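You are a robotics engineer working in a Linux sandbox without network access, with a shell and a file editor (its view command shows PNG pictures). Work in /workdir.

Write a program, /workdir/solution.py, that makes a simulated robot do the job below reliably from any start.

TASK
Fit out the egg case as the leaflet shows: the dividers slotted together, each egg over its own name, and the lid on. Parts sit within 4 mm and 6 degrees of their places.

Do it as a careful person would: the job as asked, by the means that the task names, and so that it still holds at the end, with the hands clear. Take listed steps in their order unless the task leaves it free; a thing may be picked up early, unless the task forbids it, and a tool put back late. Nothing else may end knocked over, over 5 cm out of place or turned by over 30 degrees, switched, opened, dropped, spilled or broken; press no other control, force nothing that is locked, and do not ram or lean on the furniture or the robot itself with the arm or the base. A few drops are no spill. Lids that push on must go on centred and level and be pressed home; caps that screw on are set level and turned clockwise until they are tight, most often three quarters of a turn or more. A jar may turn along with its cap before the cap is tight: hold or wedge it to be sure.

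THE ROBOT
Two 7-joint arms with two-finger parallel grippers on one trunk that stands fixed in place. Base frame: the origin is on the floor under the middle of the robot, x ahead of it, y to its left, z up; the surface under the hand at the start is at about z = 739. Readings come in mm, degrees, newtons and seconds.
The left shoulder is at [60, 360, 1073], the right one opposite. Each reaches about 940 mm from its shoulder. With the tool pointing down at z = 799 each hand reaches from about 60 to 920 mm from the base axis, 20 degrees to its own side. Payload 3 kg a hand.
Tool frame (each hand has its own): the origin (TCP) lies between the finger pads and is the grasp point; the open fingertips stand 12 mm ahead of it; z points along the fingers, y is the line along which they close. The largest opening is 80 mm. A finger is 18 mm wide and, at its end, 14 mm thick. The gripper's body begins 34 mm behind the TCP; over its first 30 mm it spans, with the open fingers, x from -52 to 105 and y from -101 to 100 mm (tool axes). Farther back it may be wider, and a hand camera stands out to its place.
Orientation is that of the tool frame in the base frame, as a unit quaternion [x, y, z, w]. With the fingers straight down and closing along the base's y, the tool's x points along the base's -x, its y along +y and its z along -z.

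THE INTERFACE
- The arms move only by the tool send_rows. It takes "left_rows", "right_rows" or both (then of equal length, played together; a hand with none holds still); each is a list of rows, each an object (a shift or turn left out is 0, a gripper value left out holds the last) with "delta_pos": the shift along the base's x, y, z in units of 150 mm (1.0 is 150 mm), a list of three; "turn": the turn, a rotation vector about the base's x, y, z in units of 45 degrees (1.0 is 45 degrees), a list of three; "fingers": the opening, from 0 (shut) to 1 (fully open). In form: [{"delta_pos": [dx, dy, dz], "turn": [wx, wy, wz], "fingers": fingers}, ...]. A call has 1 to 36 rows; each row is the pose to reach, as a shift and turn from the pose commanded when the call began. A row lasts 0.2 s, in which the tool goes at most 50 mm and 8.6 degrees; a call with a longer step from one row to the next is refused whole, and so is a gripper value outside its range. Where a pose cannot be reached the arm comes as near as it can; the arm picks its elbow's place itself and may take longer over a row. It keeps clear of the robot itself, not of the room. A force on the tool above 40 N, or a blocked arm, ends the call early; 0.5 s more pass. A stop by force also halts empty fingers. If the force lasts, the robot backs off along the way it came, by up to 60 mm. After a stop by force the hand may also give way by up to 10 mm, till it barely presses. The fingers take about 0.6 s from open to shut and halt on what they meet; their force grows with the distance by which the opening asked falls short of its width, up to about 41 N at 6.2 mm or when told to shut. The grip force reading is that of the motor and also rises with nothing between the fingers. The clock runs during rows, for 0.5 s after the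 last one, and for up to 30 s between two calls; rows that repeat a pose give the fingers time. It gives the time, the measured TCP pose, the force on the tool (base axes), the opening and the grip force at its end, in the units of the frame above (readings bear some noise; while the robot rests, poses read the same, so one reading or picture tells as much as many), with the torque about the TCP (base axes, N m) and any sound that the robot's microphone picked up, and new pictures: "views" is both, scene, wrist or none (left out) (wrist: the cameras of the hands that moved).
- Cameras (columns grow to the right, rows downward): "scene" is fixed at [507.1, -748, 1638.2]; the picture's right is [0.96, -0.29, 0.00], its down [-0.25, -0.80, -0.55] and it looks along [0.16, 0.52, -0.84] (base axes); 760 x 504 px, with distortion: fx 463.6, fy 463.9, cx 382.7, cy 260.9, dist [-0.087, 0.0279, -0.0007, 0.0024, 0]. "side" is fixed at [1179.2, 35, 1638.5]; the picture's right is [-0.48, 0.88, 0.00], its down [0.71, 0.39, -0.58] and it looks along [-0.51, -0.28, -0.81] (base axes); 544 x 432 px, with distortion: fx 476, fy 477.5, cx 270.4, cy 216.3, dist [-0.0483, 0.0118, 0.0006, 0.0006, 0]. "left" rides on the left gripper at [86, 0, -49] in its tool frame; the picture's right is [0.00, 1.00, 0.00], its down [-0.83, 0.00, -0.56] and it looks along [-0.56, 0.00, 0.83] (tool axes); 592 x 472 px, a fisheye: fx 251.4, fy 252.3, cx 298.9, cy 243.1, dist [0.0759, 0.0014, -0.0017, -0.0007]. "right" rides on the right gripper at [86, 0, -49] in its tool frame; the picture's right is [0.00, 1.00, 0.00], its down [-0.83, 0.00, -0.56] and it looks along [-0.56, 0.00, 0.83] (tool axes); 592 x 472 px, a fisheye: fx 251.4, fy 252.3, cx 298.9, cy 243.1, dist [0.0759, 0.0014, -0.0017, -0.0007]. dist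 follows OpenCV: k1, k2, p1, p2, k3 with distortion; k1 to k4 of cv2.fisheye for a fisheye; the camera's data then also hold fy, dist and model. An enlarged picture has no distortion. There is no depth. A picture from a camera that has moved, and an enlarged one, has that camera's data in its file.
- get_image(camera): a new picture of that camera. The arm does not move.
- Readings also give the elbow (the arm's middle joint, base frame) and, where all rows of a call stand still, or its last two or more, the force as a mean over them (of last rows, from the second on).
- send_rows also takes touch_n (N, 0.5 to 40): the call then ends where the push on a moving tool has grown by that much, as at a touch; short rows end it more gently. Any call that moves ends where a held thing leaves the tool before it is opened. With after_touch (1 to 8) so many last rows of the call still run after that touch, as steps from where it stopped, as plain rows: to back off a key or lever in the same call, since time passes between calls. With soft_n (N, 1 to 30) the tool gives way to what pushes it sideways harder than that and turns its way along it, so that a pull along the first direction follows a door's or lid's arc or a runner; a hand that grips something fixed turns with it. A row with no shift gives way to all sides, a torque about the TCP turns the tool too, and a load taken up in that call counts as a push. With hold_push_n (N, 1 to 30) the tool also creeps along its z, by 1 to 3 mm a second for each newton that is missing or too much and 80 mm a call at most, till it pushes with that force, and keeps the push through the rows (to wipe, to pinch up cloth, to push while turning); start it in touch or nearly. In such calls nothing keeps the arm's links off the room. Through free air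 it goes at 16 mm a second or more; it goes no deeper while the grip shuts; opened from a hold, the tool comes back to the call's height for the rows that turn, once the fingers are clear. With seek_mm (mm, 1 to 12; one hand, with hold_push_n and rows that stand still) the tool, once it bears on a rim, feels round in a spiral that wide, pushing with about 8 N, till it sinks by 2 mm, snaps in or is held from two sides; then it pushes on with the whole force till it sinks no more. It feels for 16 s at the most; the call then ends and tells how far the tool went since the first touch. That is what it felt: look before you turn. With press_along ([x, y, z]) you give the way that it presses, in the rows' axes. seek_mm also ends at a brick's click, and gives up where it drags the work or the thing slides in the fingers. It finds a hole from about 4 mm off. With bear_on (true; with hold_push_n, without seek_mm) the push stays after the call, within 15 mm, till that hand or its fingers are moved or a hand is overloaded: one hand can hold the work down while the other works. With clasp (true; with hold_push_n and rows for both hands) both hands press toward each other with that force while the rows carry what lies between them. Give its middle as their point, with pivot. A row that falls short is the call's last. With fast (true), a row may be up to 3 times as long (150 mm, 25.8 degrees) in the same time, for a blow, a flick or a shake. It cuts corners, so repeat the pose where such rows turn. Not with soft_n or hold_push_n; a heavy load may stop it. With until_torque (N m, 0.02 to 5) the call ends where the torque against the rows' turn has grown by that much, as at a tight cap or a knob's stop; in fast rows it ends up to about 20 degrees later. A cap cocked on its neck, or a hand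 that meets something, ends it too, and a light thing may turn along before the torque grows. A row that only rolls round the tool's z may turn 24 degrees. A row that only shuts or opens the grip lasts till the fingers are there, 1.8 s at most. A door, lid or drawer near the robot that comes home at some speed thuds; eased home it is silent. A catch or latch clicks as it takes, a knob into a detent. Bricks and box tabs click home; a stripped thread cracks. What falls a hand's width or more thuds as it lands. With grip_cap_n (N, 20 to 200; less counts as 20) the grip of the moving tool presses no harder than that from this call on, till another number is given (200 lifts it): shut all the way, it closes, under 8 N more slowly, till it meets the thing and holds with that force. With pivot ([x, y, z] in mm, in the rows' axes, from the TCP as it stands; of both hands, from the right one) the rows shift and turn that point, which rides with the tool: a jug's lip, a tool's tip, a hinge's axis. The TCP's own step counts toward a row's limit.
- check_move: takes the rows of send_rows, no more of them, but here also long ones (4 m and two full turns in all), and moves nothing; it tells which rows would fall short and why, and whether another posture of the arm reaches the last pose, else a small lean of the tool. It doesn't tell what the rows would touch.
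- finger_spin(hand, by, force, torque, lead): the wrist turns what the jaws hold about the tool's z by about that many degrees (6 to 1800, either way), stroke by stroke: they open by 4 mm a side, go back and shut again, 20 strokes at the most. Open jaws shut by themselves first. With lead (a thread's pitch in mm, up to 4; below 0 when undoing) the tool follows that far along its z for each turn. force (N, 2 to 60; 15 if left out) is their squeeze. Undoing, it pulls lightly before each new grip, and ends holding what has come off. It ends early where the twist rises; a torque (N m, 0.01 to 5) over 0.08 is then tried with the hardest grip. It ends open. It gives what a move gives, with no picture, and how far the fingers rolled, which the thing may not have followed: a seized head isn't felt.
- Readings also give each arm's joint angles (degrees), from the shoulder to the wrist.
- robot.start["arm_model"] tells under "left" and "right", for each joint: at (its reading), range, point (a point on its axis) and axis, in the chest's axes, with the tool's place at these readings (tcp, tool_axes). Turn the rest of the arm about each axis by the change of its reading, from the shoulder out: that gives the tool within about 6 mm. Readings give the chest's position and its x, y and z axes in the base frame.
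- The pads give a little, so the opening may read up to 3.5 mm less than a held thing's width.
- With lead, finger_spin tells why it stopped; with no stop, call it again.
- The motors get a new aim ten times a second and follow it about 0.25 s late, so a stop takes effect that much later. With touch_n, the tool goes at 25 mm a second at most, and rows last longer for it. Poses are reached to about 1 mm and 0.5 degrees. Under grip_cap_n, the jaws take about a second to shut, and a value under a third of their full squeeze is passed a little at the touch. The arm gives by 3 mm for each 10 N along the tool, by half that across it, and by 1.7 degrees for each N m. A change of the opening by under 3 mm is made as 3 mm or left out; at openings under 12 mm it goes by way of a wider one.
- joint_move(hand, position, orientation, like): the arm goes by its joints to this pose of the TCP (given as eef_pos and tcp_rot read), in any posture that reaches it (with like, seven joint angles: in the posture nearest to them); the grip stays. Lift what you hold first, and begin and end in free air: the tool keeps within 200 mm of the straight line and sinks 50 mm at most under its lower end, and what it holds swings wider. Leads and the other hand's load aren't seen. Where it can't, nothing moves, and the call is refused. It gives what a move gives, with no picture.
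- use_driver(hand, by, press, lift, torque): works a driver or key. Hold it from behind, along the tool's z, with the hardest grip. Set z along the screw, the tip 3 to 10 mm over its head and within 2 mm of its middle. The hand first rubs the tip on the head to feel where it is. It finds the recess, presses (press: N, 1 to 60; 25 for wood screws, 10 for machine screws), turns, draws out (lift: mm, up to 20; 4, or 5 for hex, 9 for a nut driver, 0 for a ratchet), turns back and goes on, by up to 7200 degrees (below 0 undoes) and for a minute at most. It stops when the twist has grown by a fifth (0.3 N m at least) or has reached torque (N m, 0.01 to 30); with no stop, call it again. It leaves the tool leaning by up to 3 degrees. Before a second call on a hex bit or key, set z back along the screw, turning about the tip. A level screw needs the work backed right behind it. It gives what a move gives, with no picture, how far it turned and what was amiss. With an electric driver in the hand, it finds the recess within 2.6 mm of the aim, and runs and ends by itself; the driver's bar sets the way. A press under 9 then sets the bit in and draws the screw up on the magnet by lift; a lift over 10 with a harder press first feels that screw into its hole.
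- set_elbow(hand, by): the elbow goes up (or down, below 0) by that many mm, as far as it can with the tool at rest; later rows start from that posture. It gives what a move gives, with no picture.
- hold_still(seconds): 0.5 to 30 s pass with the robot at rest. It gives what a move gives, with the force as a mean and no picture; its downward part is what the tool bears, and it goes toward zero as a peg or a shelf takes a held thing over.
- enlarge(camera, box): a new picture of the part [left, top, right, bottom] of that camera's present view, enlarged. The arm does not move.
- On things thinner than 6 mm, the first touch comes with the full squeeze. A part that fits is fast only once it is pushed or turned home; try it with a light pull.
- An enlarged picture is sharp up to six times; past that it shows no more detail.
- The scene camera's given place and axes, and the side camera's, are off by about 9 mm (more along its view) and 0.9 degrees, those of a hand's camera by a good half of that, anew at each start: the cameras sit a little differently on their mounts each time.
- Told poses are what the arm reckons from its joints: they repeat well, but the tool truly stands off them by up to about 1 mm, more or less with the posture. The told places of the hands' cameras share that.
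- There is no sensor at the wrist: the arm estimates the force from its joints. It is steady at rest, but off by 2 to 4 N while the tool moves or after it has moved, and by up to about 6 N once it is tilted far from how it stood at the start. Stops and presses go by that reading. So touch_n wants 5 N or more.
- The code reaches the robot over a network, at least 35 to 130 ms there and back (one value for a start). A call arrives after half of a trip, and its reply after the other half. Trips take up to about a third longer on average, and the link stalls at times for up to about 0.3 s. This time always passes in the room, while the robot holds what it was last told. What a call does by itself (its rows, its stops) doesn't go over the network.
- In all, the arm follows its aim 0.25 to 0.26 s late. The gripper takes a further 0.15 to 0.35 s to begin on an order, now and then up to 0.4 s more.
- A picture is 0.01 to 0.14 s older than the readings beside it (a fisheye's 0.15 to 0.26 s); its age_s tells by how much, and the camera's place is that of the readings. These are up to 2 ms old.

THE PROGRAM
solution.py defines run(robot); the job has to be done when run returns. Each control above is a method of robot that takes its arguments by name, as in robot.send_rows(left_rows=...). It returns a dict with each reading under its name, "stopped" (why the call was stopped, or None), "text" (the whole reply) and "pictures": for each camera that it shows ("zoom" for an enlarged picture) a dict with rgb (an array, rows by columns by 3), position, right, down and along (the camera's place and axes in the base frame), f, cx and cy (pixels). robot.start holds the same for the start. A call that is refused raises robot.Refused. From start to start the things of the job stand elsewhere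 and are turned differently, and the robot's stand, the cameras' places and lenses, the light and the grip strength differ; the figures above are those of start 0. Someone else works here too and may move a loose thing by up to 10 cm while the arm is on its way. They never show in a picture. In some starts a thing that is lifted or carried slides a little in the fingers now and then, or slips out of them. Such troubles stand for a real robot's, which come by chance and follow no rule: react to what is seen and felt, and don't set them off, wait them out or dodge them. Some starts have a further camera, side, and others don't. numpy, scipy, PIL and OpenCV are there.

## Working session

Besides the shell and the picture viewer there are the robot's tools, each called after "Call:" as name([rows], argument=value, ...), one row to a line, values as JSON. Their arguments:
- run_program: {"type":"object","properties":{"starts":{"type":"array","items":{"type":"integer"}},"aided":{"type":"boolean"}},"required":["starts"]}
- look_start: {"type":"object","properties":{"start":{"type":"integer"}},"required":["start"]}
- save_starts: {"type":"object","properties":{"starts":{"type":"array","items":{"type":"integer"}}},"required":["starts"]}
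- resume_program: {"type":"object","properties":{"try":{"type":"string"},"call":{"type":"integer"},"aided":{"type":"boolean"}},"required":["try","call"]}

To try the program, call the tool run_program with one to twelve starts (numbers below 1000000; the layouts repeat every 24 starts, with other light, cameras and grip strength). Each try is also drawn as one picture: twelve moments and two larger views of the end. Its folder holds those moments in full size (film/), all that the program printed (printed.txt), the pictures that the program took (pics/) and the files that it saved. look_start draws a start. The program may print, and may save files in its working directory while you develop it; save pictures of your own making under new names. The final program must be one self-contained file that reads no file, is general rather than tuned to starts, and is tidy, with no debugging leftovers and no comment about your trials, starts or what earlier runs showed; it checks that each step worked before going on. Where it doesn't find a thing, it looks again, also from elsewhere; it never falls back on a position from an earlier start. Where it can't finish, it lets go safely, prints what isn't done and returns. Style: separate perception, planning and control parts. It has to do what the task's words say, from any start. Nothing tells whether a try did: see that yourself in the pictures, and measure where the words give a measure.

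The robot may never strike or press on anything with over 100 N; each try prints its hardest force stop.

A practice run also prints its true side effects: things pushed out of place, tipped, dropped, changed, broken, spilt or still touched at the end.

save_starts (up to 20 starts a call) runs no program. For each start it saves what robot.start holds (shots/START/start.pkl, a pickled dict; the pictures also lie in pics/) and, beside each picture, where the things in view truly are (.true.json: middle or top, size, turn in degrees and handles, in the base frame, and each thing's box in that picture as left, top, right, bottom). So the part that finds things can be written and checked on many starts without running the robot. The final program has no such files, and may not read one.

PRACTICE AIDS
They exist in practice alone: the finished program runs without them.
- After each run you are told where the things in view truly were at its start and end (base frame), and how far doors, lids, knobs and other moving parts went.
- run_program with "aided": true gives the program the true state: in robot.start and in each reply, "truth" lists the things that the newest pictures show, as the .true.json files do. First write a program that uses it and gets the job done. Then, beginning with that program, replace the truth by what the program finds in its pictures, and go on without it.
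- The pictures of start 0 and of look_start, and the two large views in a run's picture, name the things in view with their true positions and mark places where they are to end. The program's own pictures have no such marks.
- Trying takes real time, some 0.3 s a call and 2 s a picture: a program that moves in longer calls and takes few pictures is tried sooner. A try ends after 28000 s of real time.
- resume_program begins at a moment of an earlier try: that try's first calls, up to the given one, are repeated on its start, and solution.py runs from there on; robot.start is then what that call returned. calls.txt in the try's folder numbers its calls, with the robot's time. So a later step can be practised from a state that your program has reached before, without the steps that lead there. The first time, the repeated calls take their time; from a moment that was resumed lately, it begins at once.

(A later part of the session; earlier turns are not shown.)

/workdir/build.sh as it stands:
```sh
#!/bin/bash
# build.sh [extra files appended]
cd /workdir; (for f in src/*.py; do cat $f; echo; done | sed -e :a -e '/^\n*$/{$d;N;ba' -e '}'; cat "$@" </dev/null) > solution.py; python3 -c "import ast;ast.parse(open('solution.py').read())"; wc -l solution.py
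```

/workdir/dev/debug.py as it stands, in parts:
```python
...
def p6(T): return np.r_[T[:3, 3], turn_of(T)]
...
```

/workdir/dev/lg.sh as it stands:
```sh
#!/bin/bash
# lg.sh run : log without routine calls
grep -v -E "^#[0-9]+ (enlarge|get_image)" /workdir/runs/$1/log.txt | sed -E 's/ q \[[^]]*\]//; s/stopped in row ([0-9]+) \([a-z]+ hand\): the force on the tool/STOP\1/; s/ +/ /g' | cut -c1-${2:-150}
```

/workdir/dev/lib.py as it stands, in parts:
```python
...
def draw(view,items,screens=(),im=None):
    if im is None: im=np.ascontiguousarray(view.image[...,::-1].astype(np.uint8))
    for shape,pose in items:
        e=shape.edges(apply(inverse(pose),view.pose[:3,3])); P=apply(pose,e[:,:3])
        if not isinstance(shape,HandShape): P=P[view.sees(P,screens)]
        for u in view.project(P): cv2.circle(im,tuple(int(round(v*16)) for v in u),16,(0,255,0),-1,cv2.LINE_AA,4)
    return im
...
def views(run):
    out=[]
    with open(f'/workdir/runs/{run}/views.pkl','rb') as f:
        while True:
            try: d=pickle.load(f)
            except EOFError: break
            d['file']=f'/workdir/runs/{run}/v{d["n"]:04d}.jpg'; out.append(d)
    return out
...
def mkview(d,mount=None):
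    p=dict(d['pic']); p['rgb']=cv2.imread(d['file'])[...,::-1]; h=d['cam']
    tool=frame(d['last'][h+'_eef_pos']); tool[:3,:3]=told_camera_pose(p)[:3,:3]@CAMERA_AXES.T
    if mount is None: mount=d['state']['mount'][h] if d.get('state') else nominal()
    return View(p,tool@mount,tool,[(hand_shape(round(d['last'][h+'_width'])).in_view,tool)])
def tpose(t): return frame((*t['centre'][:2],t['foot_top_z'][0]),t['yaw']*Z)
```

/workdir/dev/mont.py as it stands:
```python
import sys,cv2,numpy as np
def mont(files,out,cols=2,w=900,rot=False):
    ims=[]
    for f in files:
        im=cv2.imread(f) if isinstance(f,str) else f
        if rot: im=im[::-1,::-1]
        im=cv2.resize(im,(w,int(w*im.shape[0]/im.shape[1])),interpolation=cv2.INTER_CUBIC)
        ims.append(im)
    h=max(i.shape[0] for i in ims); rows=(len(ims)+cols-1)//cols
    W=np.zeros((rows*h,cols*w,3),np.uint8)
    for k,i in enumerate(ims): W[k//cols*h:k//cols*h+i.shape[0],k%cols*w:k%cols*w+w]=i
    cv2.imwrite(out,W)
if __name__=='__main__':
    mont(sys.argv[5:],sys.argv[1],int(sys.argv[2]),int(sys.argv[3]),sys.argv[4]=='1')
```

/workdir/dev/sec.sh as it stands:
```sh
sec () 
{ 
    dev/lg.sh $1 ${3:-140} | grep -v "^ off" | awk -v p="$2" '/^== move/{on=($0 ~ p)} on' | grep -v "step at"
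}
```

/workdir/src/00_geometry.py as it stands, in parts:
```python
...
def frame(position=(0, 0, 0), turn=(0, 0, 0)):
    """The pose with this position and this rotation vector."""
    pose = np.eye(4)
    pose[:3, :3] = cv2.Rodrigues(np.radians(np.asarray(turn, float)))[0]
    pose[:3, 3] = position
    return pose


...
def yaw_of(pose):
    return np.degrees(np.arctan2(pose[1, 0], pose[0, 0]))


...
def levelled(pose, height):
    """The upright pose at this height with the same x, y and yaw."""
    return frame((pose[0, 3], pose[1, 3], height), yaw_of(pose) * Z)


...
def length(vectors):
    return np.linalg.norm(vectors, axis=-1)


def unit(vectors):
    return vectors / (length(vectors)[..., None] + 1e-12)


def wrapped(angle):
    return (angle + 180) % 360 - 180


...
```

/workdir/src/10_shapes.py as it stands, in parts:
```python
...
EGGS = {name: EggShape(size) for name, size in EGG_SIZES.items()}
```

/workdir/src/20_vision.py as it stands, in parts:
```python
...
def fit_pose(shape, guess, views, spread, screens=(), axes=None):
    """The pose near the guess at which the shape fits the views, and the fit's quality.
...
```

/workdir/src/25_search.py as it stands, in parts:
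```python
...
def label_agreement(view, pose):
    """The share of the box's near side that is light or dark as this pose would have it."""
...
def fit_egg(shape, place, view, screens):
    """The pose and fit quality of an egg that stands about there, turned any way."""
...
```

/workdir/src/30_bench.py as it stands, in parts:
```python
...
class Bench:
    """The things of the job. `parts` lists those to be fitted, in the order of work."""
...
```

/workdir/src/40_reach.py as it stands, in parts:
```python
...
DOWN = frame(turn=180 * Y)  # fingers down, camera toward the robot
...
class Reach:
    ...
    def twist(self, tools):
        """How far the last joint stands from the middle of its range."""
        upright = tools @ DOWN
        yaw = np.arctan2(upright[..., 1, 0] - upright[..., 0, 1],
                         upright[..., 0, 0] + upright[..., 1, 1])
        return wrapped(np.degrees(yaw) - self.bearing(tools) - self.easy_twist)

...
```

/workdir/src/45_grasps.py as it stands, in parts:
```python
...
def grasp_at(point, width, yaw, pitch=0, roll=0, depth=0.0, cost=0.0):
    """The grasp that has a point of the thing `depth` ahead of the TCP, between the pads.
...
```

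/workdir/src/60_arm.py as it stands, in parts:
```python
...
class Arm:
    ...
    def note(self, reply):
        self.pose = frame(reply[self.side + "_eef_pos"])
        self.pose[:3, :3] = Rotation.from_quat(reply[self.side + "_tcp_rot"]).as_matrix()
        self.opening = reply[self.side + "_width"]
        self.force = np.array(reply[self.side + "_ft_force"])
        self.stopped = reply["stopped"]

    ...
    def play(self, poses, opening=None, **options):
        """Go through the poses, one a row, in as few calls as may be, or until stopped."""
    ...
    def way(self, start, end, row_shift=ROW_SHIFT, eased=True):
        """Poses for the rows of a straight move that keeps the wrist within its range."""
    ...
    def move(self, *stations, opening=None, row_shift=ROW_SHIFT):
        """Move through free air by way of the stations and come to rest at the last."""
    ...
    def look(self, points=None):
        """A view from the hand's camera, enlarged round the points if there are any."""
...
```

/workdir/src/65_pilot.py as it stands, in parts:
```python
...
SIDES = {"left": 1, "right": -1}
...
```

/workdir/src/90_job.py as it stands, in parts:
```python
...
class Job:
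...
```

```bash
cd /workdir && cat > /tmp/test1.py <<'P'

def meeting(tools, position, yaw):
    left, right = (tools[s][:3, 2] for s in SIDES)
    up, across = -unit(left + right), unit(right - left)
    pose = np.eye(4); pose[:3, :3] = [np.cross(across, up), across, up]
    return frame(position, yaw * Z) @ pose @ frame(-(tools['left'][:3, 3] + tools['right'][:3, 3]) / 2)

def _test(self):
    r = self.arms['left'].robot
    for by in (-60, 300):
        out = r.set_elbow(hand='right', by=by); print(out['clock'], out['right_joint angles'], out['right_elbow'], out['right_eef_pos'], out['stopped'])
    print(out['text'][:300])
    out = r.set_elbow(hand='right', by=-60)
    out = r.joint_move(hand='right', position=out['right_eef_pos'], orientation=out['right_tcp_rot'], like=[0, -19, 0, 138, 0, 60, 0]); print(out['clock'], out['right_joint angles'], out['right_elbow'], out['right_eef_pos'], out['stopped'])
    for a in self.arms.values():
        a.note(out); a.aim = a.pose.copy()
    # A: across the width, from +y face; B: ordinary
    for xa, pa, xb, pb in ((-30, 0, 30, 0), (-30, 20, 13.5, 0), (-25, 0, 13.5, 0), (30, -20, -13.5, 0)):
        A = frame((0, 0, 12), -90 * X) @ grasp_at((xa, 0, 0), 24, 0, -pa, depth=9).tool
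        B = grasp_at((xb, 0, 20), 4, 0, pb).tool
        T = meeting(dict(left=A, right=B), (560, 0, 950), 0)
        print('A', p6(T @ A @ DOWN), 'B', p6(T @ B @ DOWN))
        L, R = self.arms['left'], self.arms['right']
        try:
            L.move(T @ A, opening=24)
            R.move(T @ B @ frame(-120 * Z), opening=24)
            for d in (80, 50, 30, 15, 0):
                R.play(R.way(R.aim, T @ B @ frame(-d * Z), 12)); print(d, length((T @ B - R.pose)[:3, 3]).round(1), R.force, R.stopped, [l for l in SPY.last['text'].split('\n') if 'row' in l])
            print(SPY.last['left_joint angles'], SPY.last['right_joint angles'], L.reach.twist(T @ A), R.reach.twist(T @ B))
            r.get_image(camera='scene'); R.look()
            R.move(T @ B @ frame(-150 * Z))
        except Setback as s:
            print(s, SPY.last['text'][:400])
Job.run = _test
P
./build.sh dev/debug.py /tmp/test1.py
```

```text
1864 solution.py
```

Call:
run_program(starts=[0], aided=true)

```text
start 0: the program ran to its end; ended at 63 s after 44 calls; force stops 0; side effects: none; picture: runs/013_start0/film.png
truly, at the start (base frame, mm): egg case middle [763.0, -199.0, 767.0], turned -118.0 degrees; long divider middle [626.0, -509.0, 759.0], turned -108.0 degrees; short divider middle [512.0, -473.0, 759.0], turned -108.0 degrees; short divider middle [550.0, -485.0, 759.0], turned -108.0 degrees; short divider middle [588.0, -497.0, 759.0], turned -108.0 degrees; boxed thrush egg middle [758.0, -32.0, 755.0], turned -99.0 degrees; boxed dove egg middle [859.0, -45.0, 756.0], turned -113.0 degrees; boxed plover egg middle [691.0, 60.0, 760.0], turned -90.0 degrees; boxed rook egg middle [795.0, 46.0, 759.0], turned -97.0 degrees; boxed kestrel egg middle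 [874.0, 54.0, 759.0], turned -109.0 degrees; boxed grebe egg middle [667.0, -51.0, 758.0], turned -110.0 degrees; boxed nightjar egg middle [811.0, 133.0, 757.0], turned -84.0 degrees; boxed starling egg middle [693.0, 154.0, 756.0], turned -116.0 degrees; glazed lid middle [749.0, -464.0, 756.0], turned -101.0 degrees; divider rack middle [569.0, -491.0, 748.0], turned -108.0 degrees
truly, at the end (base frame, mm): egg case middle [763.0, -199.0, 767.0], turned -118.0 degrees; long divider middle [626.0, -509.0, 759.0], turned -108.0 degrees; short divider middle [512.0, -473.0, 759.0], turned -108.0 degrees; short divider middle [550.0, -485.0, 759.0], turned -108.0 degrees; short divider middle [588.0, -497.0, 759.0], turned -108.0 degrees; boxed thrush egg middle [758.0, -32.0, 755.0], turned -99.0 degrees; boxed dove egg middle [859.0, -45.0, 756.0], turned -113.0 degrees; boxed plover egg middle [691.0, 60.0, 760.0], turned -90.0 degrees; boxed rook egg middle [795.0, 46.0, 759.0], turned -97.0 degrees; boxed kestrel egg middle [874.0, 54.0, 759.0], turned -109.0 degrees; boxed grebe egg middle [667.0, -51.0, 758.0], turned -110.0 degrees; boxed nightjar egg middle [811.0, 133.0, 757.0], turned -84.0 degrees; boxed starling egg middle [693.0, 154.0, 756.0], turned -116.0 degrees; glazed lid middle [749.0, -464.0, 756.0], turned -101.0 degrees
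2.2 [69.0, -41.5, -59.3, 136.0, -36.6, 72.3, 30.0] [63.0, -551.2, 1338.0] [497.2, -355.5, 1077.0] None
3.9 [30.1, -21.9, -27.5, 138.1, -11.1, 61.9, 9.4] [36.0, -418.0, 1393.9] [497.1, -355.6, 1077.5] None
clock: 3.9
left_eef_pos: [526.2, 179.3, 1077.8]
left_tcp_rot: [-0.001, 1.0, 0.0, 0.0]
left_ft_force: [1.0, 1.2, -0.1]
left_ft_torque: [-0.31, 0.04, -0.03]
left_width: 80.0
left_grip_force: 0.1
left_joint angles: [16.0, -8.3, 5.0, 127.1, 0.8, 61.2, 20.6]
left_elbow: [92.2, 343.0, 1398.0]
right_eef_po
8.3 [0.5, -19.3, -0.1, 138.3, 0.3, 60.8, 0.1] [34.1, -360.1, 1399.1] [497.6, -356.3, 1077.3] None
A [530.     6.01 950.35 -45.    -0.     0.  ] B [590.    -6.01 949.65  45.    -0.    -0.  ]
80 80.3 [ 0.3  1.2 -0.9] None []
50 50.3 [-0.2  2.1  0.2] None []
30 29.7 [ 0.3  2.  -0.1] None []
15 15.3 [ 1.1  1.8 -0.1] None []
0 0.5 [ 0.8  1.8 -0.1] None []
[20.7, 12.2, 11.0, 127.7, 71.3, 37.1, -27.6] [18.8, 19.7, 9.3, 117.0, 64.9, 40.6, -23.6] 81.98593863089854 -78.73915525951006
A [540.33  11.27 955.61 -45.    -0.     0.  ] B [579.67 -11.27 944.39  44.53   7.85 -18.96]
80 79.9 [ 0.9  1.8 -2.5] None []
50 49.2 [ 0.6  0.6 -0.6] None []
30 30.4 [-0.2  2.6 -0.8] None []
15 15.1 [ 0.1  0.7 -0.5] None []
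0 0.5 [ 0.1  0.  -1.2] None []
[20.1, 12.4, 10.3, 126.6, 69.6, 38.3, -26.6] [18.4, 18.5, 9.9, 119.5, 66.4, 39.6, -5.5] 80.98035227085813 -98.86402305875535
A [540.75   6.01 950.35 -45.    -0.     0.  ] B [579.25  -6.01 949.65  45.    -0.    -0.  ]
80 79.7 [0.6 0.6 0. ] None []
50 50.4 [ 1.3  2.7 -0.6] None []
30 30.4 [-0.9  2.  -0.2] None []
15 15.2 [-0.7  2.4  1.6] None []
0 0.5 [-1.9  2.5 -0.4] None []
[20.2, 13.5, 10.7, 125.9, 70.7, 38.0, -27.3] [17.9, 18.3, 11.0, 119.2, 65.6, 39.3, -24.4] 81.36524897916166 -79.28352494311099
A [579.67  11.27 955.61 -45.    -0.     0.  ] B [540.33 -11.27 944.39  44.53  -7.85  18.96]
80 79.9 [-0.9  1.4 -0.3] None []
50 49.4 [-0.4  0.5  0.3] None []
30 30.5 [0.3 0.8 0. ] None []
15 15.5 [-0.1  0.9  0.1] None []
0 0.3 [ 0.3  0.9 -0.8] None []
[19.0, 17.3, 9.1, 119.6, 66.3, 40.6, -24.6] [17.9, 13.9, 12.6, 126.3, 70.4, 37.6, -48.1] 78.86402305875538 -60.98035227085818
real 35
```

```bash
cd /workdir && . dev/sec.sh; for s in 0 6 9; do sec 012_start$s "long" 100 | sed -n '7,40p' | grep -v -E "inspect|miss"; done
```

```text
grasp err [0.25 0.14 0.25] [-0.16 0.02 0.04]
#78 96.0 r 1 [619.3, -533.1, 768.0] F [0.4, 2.5, 0.1] w 3.4 
#79 97.6 r 5 [618.7, -533.4, 782.3] F [0.2, -0.1, -0.4] w 3.4 
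#80 101.7 r 17 [751.6, -220.8, 824.2] F [2.0, 0.3, 1.2] w 3.4 
hold long divider [-0.01 -0.02 0.43 0. -0.02 0.09] 0.82 [ 0.15 -0.02 -0.05 -0. -0.71 0.09] 0.82
#83 103.3 r 4 [751.7, -220.5, 821.5] F [0.4, 0.1, 0.6] w 3.4 
#84 106.7 r 26 {'touch_n': 6.0} [752.1, -221.9, 796.6] F [1.0, 0.4, -0.4] w 3.4 STOP14 changed by as
sunk True 28.17 [ 0.62 -0.79 0. ] [ 0.62 -0.59 -0.15]
WIGGLE
#85 114.4 r 36 [751.9, -221.4, 795.7] F [-1.2, -0.4, 4.0] w 3.4 
#86 116.1 r 15 {'touch_n': 6.0} [751.6, -221.8, 790.0] F [-0.8, 0.1, -0.5] w 3.4 STOP6 changed by as
sunk True 21.57 [ 0.12 -0.69 0. ] [ 0.76 -0.38 0.01]
WIGGLE
#87 123.9 r 36 [752.3, -220.8, 789.2] F [-0.8, -1.9, 3.2] w 3.4 
#88 125.2 r 12 {'touch_n': 6.0} [752.5, -220.9, 787.4] F [-0.4, -0.2, 0.9] w 3.4 STOP4 changed by as
sunk True 18.97 [1.02 0.21 0. ] [ 0.66 -0.44 0.01]
WIGGLE
#89 133.0 r 36 [751.9, -221.2, 787.1] F [0.8, 0.7, 3.5] w 3.4 
#90 134.1 r 11 {'touch_n': 6.0} [751.9, -221.4, 787.4] F [0.0, 0.5, 0.4] w 3.4 STOP3 changed by as m
sunk True 18.97 [ 0.42 -0.29 0. ] [-0.4 -0.01 0.01]
#91 136.3 r 8 [751.5, -220.7, 823.7] F [-0.5, 2.4, -2.0] w 3.4 
#92 138.9 r 10 [751.5, -220.6, 823.8] F [0.6, 1.3, -1.0] w 3.4 
hold long divider [-1.57 -0.04 -0.34 -0. -0.32 0.06] 0.54 [ 0.44 -0.02 1.41 -0. -14.6 0.02] 0.87
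#95 142.2 r 12 [752.3, -220.2, 825.8] F [-0.3, 2.2, -1.3] w 3.4 
hold long divider [-0.05 0.01 0.12 0. 0.11 -0.01] 0.90 [-0.06 0.01 0.14 -0. 0.17 -0.01] 0.90
#98 144.0 r 4 [752.3, -220.2, 822.6] F [0.6, 2.8, -0.6] w 3.4 
#99 149.4 r 26 {'touch_n': 6.0} [752.6, -220.8, 770.9] F [0.8, 2.6, -1.4] w 3.4 STOP24 changed by as
sunk True 1.09 [0.27 0.05 0. ] [-0.1 0.18 0.01]
#100 151.0 r 8 {'touch_n': 12} [752.9, -220.9, 769.6] F [0.4, 2.2, 0.1] w 3.4 STOP5 changed by as mu
grasp err [0.14 0.04 0.41] [-0.19 -0.29 0.03]
#54 97.2 r 1 [789.7, -149.0, 760.1] F [0.4, 0.0, 0.5] w 3.3 
#55 98.7 r 5 [789.6, -149.0, 774.9] F [-1.5, -0.3, -0.6] w 3.3 
#56 102.4 r 15 [637.7, 63.4, 816.1] F [0.3, 0.6, -0.2] w 3.3 
hold long divider [-0.88 0.02 0.09 -0. -0.47 -0.02] 0.74 [-0.8 0.01 -1.08 -0. 0.35 -0.03] 0.76
#59 104.0 r 4 [638.2, 63.0, 813.8] F [-1.0, 0.8, -0.7] w 3.3 
#60 106.4 r 26 {'touch_n': 6.0} [638.0, 63.5, 799.2] F [-0.8, 1.9, -0.3] w 3.3 STOP9 changed by as m
sunk True 39.0 [-0.02 0.61 0. ] [ 0.12 -0.36 -0.37]
WIGGLE
#61 114.3 r 36 [637.5, 63.2, 797.6] F [-0.2, -0.3, 0.9] w 3.3 
#62 115.7 r 20 {'touch_n': 6.0} [637.5, 63.2, 794.9] F [-0.6, 0.2, 1.9] w 3.3 STOP4 changed by as mu
sunk True 34.7 [-0.52 0.31 0. ] [-0.54 -0.28 -0.37]
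WIGGLE
#63 123.5 r 36 [637.9, 63.1, 794.6] F [0.7, 3.3, 3.2] w 3.3 
#64 124.8 r 18 {'touch_n': 6.0} [637.9, 63.5, 792.0] F [-1.6, 0.8, 2.1] w 3.3 STOP4 changed by as mu
sunk True 31.8 [-0.12 0.61 0. ] [-0.26 0.09 -0.05]
WIGGLE
#65 132.6 r 36 [638.0, 62.9, 791.1] F [-2.1, -0.1, 3.4] w 3.3 
#66 133.7 r 17 {'touch_n': 6.0} [638.1, 62.7, 790.5] F [-2.3, -0.1, 2.5] w 3.3 STOP3 changed by as m
sunk True 30.3 [ 0.08 -0.19 0. ] [-0.28 0.25 -0.21]
#67 135.7 r 7 [638.3, 62.5, 816.0] F [-0.8, 0.2, -1.1] w 3.3 
#68 138.2 r 10 [638.5, 62.7, 816.5] F [-0.2, -0.4, 0.8] w 3.3 
hold long divider [ 0.09 -0.19 -0.34 0. -0.58 0.07] 0.32 [ 2.15 0.11 -5.1 0. 7.89 -0.05] 0.47
#71 141.3 r 11 [636.9, 65.2, 812.2] F [-0.4, -0.2, 4.1] w 3.3 
hold long divider [-0.11 -0.08 0.09 -0. -0.87 0.17] 0.42 [-2.42 -0.11 4.2 0. 2.69 0.16] 0.72
#74 144.2 r 10 [638.1, 63.0, 814.8] F [-1.0, 0.1, 0.2] w 3.3 
hold long divider [-0.01 -0.01 0.02 -0. -0.08 -0.05] 0.76 [-0.02 -0.01 0.03 0. -0.08 -0.05] 0.76
#77 145.9 r 4 [637.7, 62.7, 812.2] F [0.1, 0.4, -0.4] w 3.3 
grasp err [-0.02 -0.3 -0.13] [-0.24 -0.09 0.1 ]
#54 95.5 r 1 [766.9, -154.9, 762.3] F [-1.0, -0.7, 0.0] w 3.6 
#55 97.1 r 5 [767.0, -155.0, 777.2] F [-1.5, 0.3, -0.7] w 3.6 
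#56 101.0 r 16 [706.0, 74.4, 818.1] F [-2.2, -0.6, 0.2] w 3.6 
hold long divider [ 0.05 -0.08 0.2 0. -0.61 0.05] 0.78 [ 0.02 -0.08 0.28 0. -0.41 0.06] 0.77
#59 102.8 r 4 [705.5, 75.2, 815.9] F [-0.3, -1.0, -0.4] w 3.6 
#60 107.0 r 26 {'touch_n': 6.0} [705.3, 74.8, 780.6] F [-0.7, 0.0, 1.6] w 3.6 STOP18 changed by as m
sunk True 18.1 [-0.37 -0.23 0. ] [0.48 0.35 0.06]
WIGGLE
#61 114.8 r 36 [705.6, 75.2, 780.7] F [-2.4, -2.6, 5.1] w 3.6 
#62 116.0 r 11 {'touch_n': 6.0} [705.5, 75.3, 780.7] F [-1.2, -3.1, 1.8] w 3.6 STOP3 changed by as m
sunk True 18.2 [-0.17 0.27 0. ] [ 0.15 0.1 -0.3 ]
WIGGLE
#63 123.8 r 36 [705.9, 74.5, 778.7] F [-1.8, -0.4, 1.3] w 3.6 
#64 125.2 r 11 {'touch_n': 6.0} [705.7, 74.7, 777.2] F [-1.8, -1.2, 0.4] w 3.6 STOP4 changed by as m
sunk True 14.7 [ 0.03 -0.33 0. ] [-0.22 -0.25 -0.3 ]
#65 127.7 r 9 [705.8, 75.1, 818.7] F [-0.6, 0.1, -1.8] w 3.6 
#66 130.3 r 10 [705.7, 75.1, 818.5] F [-0.6, -0.6, -1.0] w 3.6 
hold long divider [ 0.42 0.32 0.56 0. -0.99 0.23] 0.59 [-0.07 -0.04 2.95 -0. -8.99 -0.08] 0.76
#69 133.5 r 11 [704.0, 74.4, 821.3] F [-1.3, -1.7, 0.5] w 3.6 
hold long divider [-0. 0.04 -0.11 -0. 0.2 -0.03] 0.79 [ 0.59 0.09 -1.88 0. -2.72 -0.09] 0.83
#72 135.3 r 4 [704.0, 74.8, 817.9] F [-0.9, -1.5, 0.4] w 3.6 
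#73 139.6 r 26 {'touch_n': 6.0} [704.6, 74.8, 781.7] F [-0.6, -2.0, 1.1] w 3.6 STOP18 changed by as 
sunk True 16.39 [ 0.39 -0.07 0. ] [ 0.19 0.13 -0.03]
WIGGLE
#74 147.4 r 36 [704.4, 75.2, 781.8] F [-1.4, -3.0, 6.0] w 3.6 
#75 148.7 r 10 {'touch_n': 6.0} [704.0, 75.5, 781.8] F [-0.8, -1.6, 2.2] w 3.6 STOP3 changed by as m
sunk True 16.49 [-0.21 0.63 0. ] [ 0.09 0.16 -0.15]
WIGGLE
```

```bash
cd /workdir/dev && cat > t22.py <<'P'
from lib import *
import sys,re,time
rows=[]
for run in sys.argv[1:]:
    vs={d['n']:d for d in views(run)}
    log=open(f'../runs/{run}/log.txt').read()
    for m in re.finditer(r'== move (\w+) egg.*?#(\d+) enlarge',log,re.S):
        name,n=m.group(1),int(m.group(2)); d=vs[n]; v=mkview(d)
        t=[t for t in d['truth'] if name in t['name']]
        if not t: continue
        T=tpose(t[0]); st=d['state']['things'][name+' egg'][0]
        if length((T-st)[:2,3])>10: continue
        b=Bench(); scr=[(th.shape,d['state']['things'][th.name][0]) for th in b.things if th.name!=name+' egg' and d['state']['things'][th.name][0] is not None]
        t0=time.time(); pose,q=fit_egg(EGGS[name],st,v,scr); dt=time.time()-t0
        fl,q2=fit_pose(EGGS[name],pose@frame(turn=180*Z),[v],(3,3,0,0,0,15),scr)
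        rows.append((wrapped(yaw_of(pose)-yaw_of(T)),q,label_agreement(v,pose),q2,label_agreement(v,fl),dt))
        if abs(rows[-1][0])>4 or q+.5*rows[-1][2]-q2-.5*rows[-1][4]<.2: print(run,name,n,np.array(rows[-1]))
rows=np.array(rows); print(len(rows)); print(np.percentile(rows,[0,5,50,95,100],axis=0))
P
python3 t22.py 011_start5 012_start{0,1,3,4,6,7,8,9,19}; grep -B1 -E "egg\?|^egg" ../runs/012_start6/log.txt | head -26 | cut -c1-130
```

```text
012_start1 thrush 99 [118.91   0.45   0.78   0.53   0.06   0.06]
86
[[ -1.84   0.45   0.78   0.49   0.06   0.04]
 [ -1.06   0.71   0.89   0.55   0.21   0.04]
 [  0.33   0.81   1.     0.6    0.32   0.13]
 [  1.05   0.87   1.     0.7    0.78   0.25]
 [118.91   0.95   1.     0.77   0.78   0.36]]
#31 enlarge {'camera': 'left', 'box': [312, 157, 373, 218]}
   egg? [702.71 312.11 731.59  -0.    -0.   -95.24] 0.63 [-0.46  0.11  0.23]
#32 enlarge {'camera': 'left', 'box': [280, 73, 346, 135]}
   egg? [586.6  266.8  731.59   0.     0.   162.78] 0.64 [ 0.2   0.14 -0.02]
#33 enlarge {'camera': 'left', 'box': [342, 84, 410, 149]}
   egg? [599.65 350.84 731.59   0.     0.   -35.86] 0.53 [ 0.17 -0.02 -0.18]
#34 enlarge {'camera': 'left', 'box': [425, 32, 500, 102]}
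   egg? [521.36 462.95 731.59   0.     0.   -54.  ] 0.57 [-0.42  0.21  0.1 ]
#35 enlarge {'camera': 'left', 'box': [415, 126, 475, 189]}
   egg? [647.72 463.47 731.59   0.     0.   -30.36] 0.85 [-0.07 -0.07 -0.01]
#36 enlarge {'camera': 'left', 'box': [375, 212, 427, 269]}
   egg? [788.1  422.17 731.59   0.     0.   -37.09] 0.61 [ 0.28 -0.35 -0.28]
#37 enlarge {'camera': 'left', 'box': [361, 133, 424, 196]}
   egg? [663.71 379.31 731.59   0.     0.   -77.21] 0.56 [-0.12  0.14 -0.15]
#38 enlarge {'camera': 'left', 'box': [325, 212, 379, 270]}
   egg? [ 790.99  338.54  731.59   -0.     -0.   -122.16] 0.64 [0.07 0.13 0.15]
egg thrush egg [702.63 312.12 731.59   0.     0.   -72.99] 0.89 [ 0.26  0.14 -0.07]
egg dove egg [ 791.04  338.59  731.59   -0.     -0.   -101.37] 0.85 [0.08 0.11 0.03]
egg plover egg [599.65 350.92 731.59   0.     0.   -76.52] 0.79 [0.24 0.26 0.45]
egg rook egg [663.72 379.36 731.59   0.     0.   -77.18] 0.81 [0.26 0.17 0.1 ]
egg kestrel egg [788.26 422.37 731.59   0.     0.   -36.85] 0.86 [0.1  0.15 0.3 ]
egg grebe egg [586.59 266.79 731.59   0.     0.   109.72] 0.72 [0.15 0.14 0.13]
egg nightjar egg [647.72 463.47 731.59   0.     0.   -30.36] 0.85 [0.13 0.11 0.03]
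egg starling egg [521.37 463.04 731.59   0.     0.   -72.73] 0.84 [ 0.26  0.12 -0.01]
--
#234 enlarge {'camera': 'left', 'box': [291, 195, 361, 268]}
```

```bash
cd /workdir/dev && cat > t23.py <<'P'
from lib import *
vs={d['n']:d for d in views('012_start6')}
d=vs[32]; v=mkview(d); T=tpose([t for t in d['truth'] if 'grebe' in t['name']][0]); print(p6(T))
place=frame((586.6,266.8,731.59))
print([round(label_agreement(v,place@frame(turn=y*Z)),2) for y in range(0,360,40)])
for y in (-80,-55,-40):
    p,q=fit_pose(EGGS['grebe'],place@frame(turn=y*Z),[v],(3,3,0,0,0,15)); print(p6(p),q,label_agreement(v,p))
for dx,dy in ((2,0),(-2,0),(0,2),(0,-2),(-3,1)):
    print(dx,dy,[round(label_agreement(v,frame((dx,dy,0))@place@frame(turn=y*Z)),2).item() for y in range(0,360,40)])
cv2.imwrite('/tmp/a.png',draw(v,[(EGGS['grebe'],p)]))
vs={d['n']:d for d in views('012_start1')}
d=vs[99]; v=mkview(d); T=tpose([t for t in d['truth'] if 'thrush' in t['name']][0]); print(p6(T),p6(d['state']['things']['thrush egg'][0]))
cv2.imwrite('/tmp/b.png',draw(v,[(EGGS['thrush'],T)]))
P
python3 t23.py; cd ..; python3 dev/mont.py pics/a.png 2 400 0 /tmp/a.png /tmp/b.png; . dev/sec.sh; sec 012_start1 thrush | head -8
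```

```text
[586. 267. 732.   0.   0. -55.]
[np.float64(0.53), np.float64(0.79), np.float64(1.0), np.float64(1.0), np.float64(1.0), np.float64(0.94), np.float64(0.63), np.float64(0.37), np.float64(0.28)]
[586.47 267.41 731.59   0.     0.   -54.91] 0.8923003708528479 0.3684210526315789
[586.47 267.41 731.59   0.     0.   -54.84] 0.8920788302874939 0.3684210526315789
[586.47 267.41 731.59   0.     0.   -54.8 ] 0.892082282159436 0.3684210526315789
2 0 [0.16, 0.44, 0.58, 0.63, 0.61, 0.68, 1.0, 0.72, 0.21]
-2 0 [0.5, 0.78, 0.95, 1.0, 1.0, 0.89, 0.67, 0.39, 0.37]
0 2 [0.42, 0.67, 0.79, 0.74, 0.78, 0.84, 0.74, 0.5, 0.11]
0 -2 [0.56, 0.83, 1.0, 1.0, 1.0, 0.89, 0.61, 0.33, 0.32]
-3 1 [0.0, 0.32, 0.61, 0.53, 0.47, 0.61, 0.84, 0.84, 0.33]
[680. 151. 747.   0.   0. -75.] [680.02 150.9  746.08   0.     0.   -75.32]
== move thrush egg left False [ 0. 0. 14.5 -0. -0. -135. ] [680.02 350.9 746.08 0. 0. 164.68]
#95 169.9 r 23 [475.2, -429.3, 985.2] F [3.7, -1.2, -0.8] w 10.5 
#96 171.4 r 4 [449.4, -480.0, 1002.4] F [2.0, 2.2, -0.2] w 10.5 
#97 175.9 l 19 [592.4, 275.3, 883.0] F [0.8, 0.9, -0.8] w 49.6 
#98 179.7 l 16 [680.7, 150.9, 800.6] F [0.5, -0.2, -1.0] w 49.6 
inspect thrush egg [ 0.28 -0.58 0.2 0. 0. 0.47] 0.94
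#100 181.4 l 4 [679.1, 150.1, 786.8] F [1.2, 0.0, -0.7] w 49.6 
#101 183.4 l 7 {'touch_n': 6.0} [679.3, 151.1, 760.7] F [-1.7, 1.0, -2.3] w 49.6 
```

View /workdir/pics/a.png

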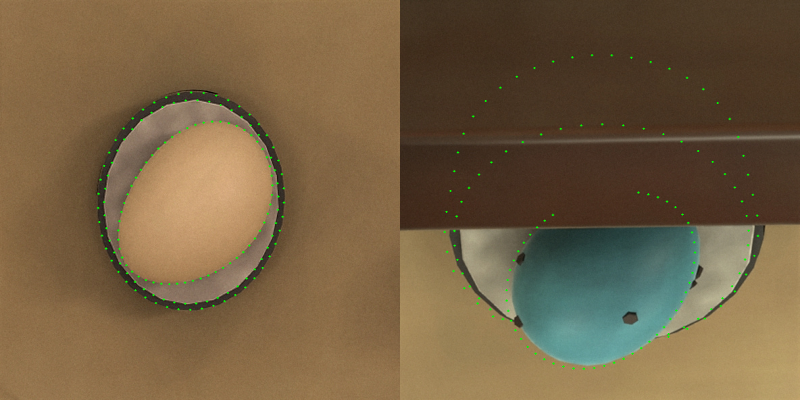

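```bash
cd /workdir/dev && cat > t24.py <<'P'
from lib import *
import sys,re,time
for run in sys.argv[1:]:
    vs={d['n']:d for d in views(run)}
    log=open(f'../runs/{run}/log.txt').read(); b=Bench(); by={t.name:t for t in b.things}; res=collections.defaultdict(list)
    for m in re.finditer(r'#(\d+) enlarge[^\n]*\ninspect ([a-z ]+) \[',log):
        n,name=int(m.group(1)),m.group(2); d=vs[n]
        if n<40: continue
        st={k:v[0] for k,v in d['state']['things'].items()}
        if name=='case' and length((st['lid']-st['case'])[:2,3])<50: continue
        v=mkview(d); scr=[(by[k].shape,p) for k,p in st.items() if k!=name and p is not None]
        g=levelled(st[name],d['state']['table']+8*('divider' in name))
        p,q=fit_pose(by[name].shape,g,[v],(2.5,2.5,3,0,0,np.degrees(2.5/by[name].shape.radius)),scr)
        if q>.6: res[name.split()[-1],d['cam'][0]].append(p[2,3]-g[2,3])
    T=[t for t in vs[max(vs)]['truth'] if t['name']=='egg case'][0]['foot_top_z'][0]
    print(run,'est-true %.1f'%(d['state']['table']-T),' '.join(f'{k[0]}.{k[1]} {np.mean(v):.1f}±{np.std(v):.1f}' for k,v in sorted(res.items())), '| sunk',re.findall(r'sunk True (-?[0-2]\.\d)',log))
P
python3 t24.py 011_start5 012_start{0,1,3,4,6,7,8,9,19}
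```

```text
011_start5 est-true -0.7 case.l 0.4±0.1 case.r 0.0±0.3 divider.r 0.1±0.8 egg.l 0.6±0.3 lid.r 0.3±0.0 | sunk ['0.6', '0.4', '0.3', '0.3', '0.7']
012_start0 est-true 0.7 case.l -0.7±0.2 case.r 0.7±0.2 divider.r 0.7±0.8 egg.l -0.3±0.1 egg.r 0.8±0.4 lid.r 0.4±0.3 | sunk ['1.0', '0.8', '1.1', '1.2', '0.6']
012_start1 est-true -0.9 case.l 0.1±0.2 case.r 0.4±0.1 divider.r 0.5±0.9 egg.l 0.2±0.2 lid.r 0.5±0.0 | sunk ['1.0', '0.6', '0.5', '0.8']Traceback (most recent call last):
  File "/workdir/dev/t24.py", line 10, in <module>
    if name=='case' and length((st['lid']-st['case'])[:2,3])<50: continue
                                ~~~~~~~~~^~~~~~~~~~~
TypeError: unsupported operand type(s) for -: 'NoneType' and 'float'
```

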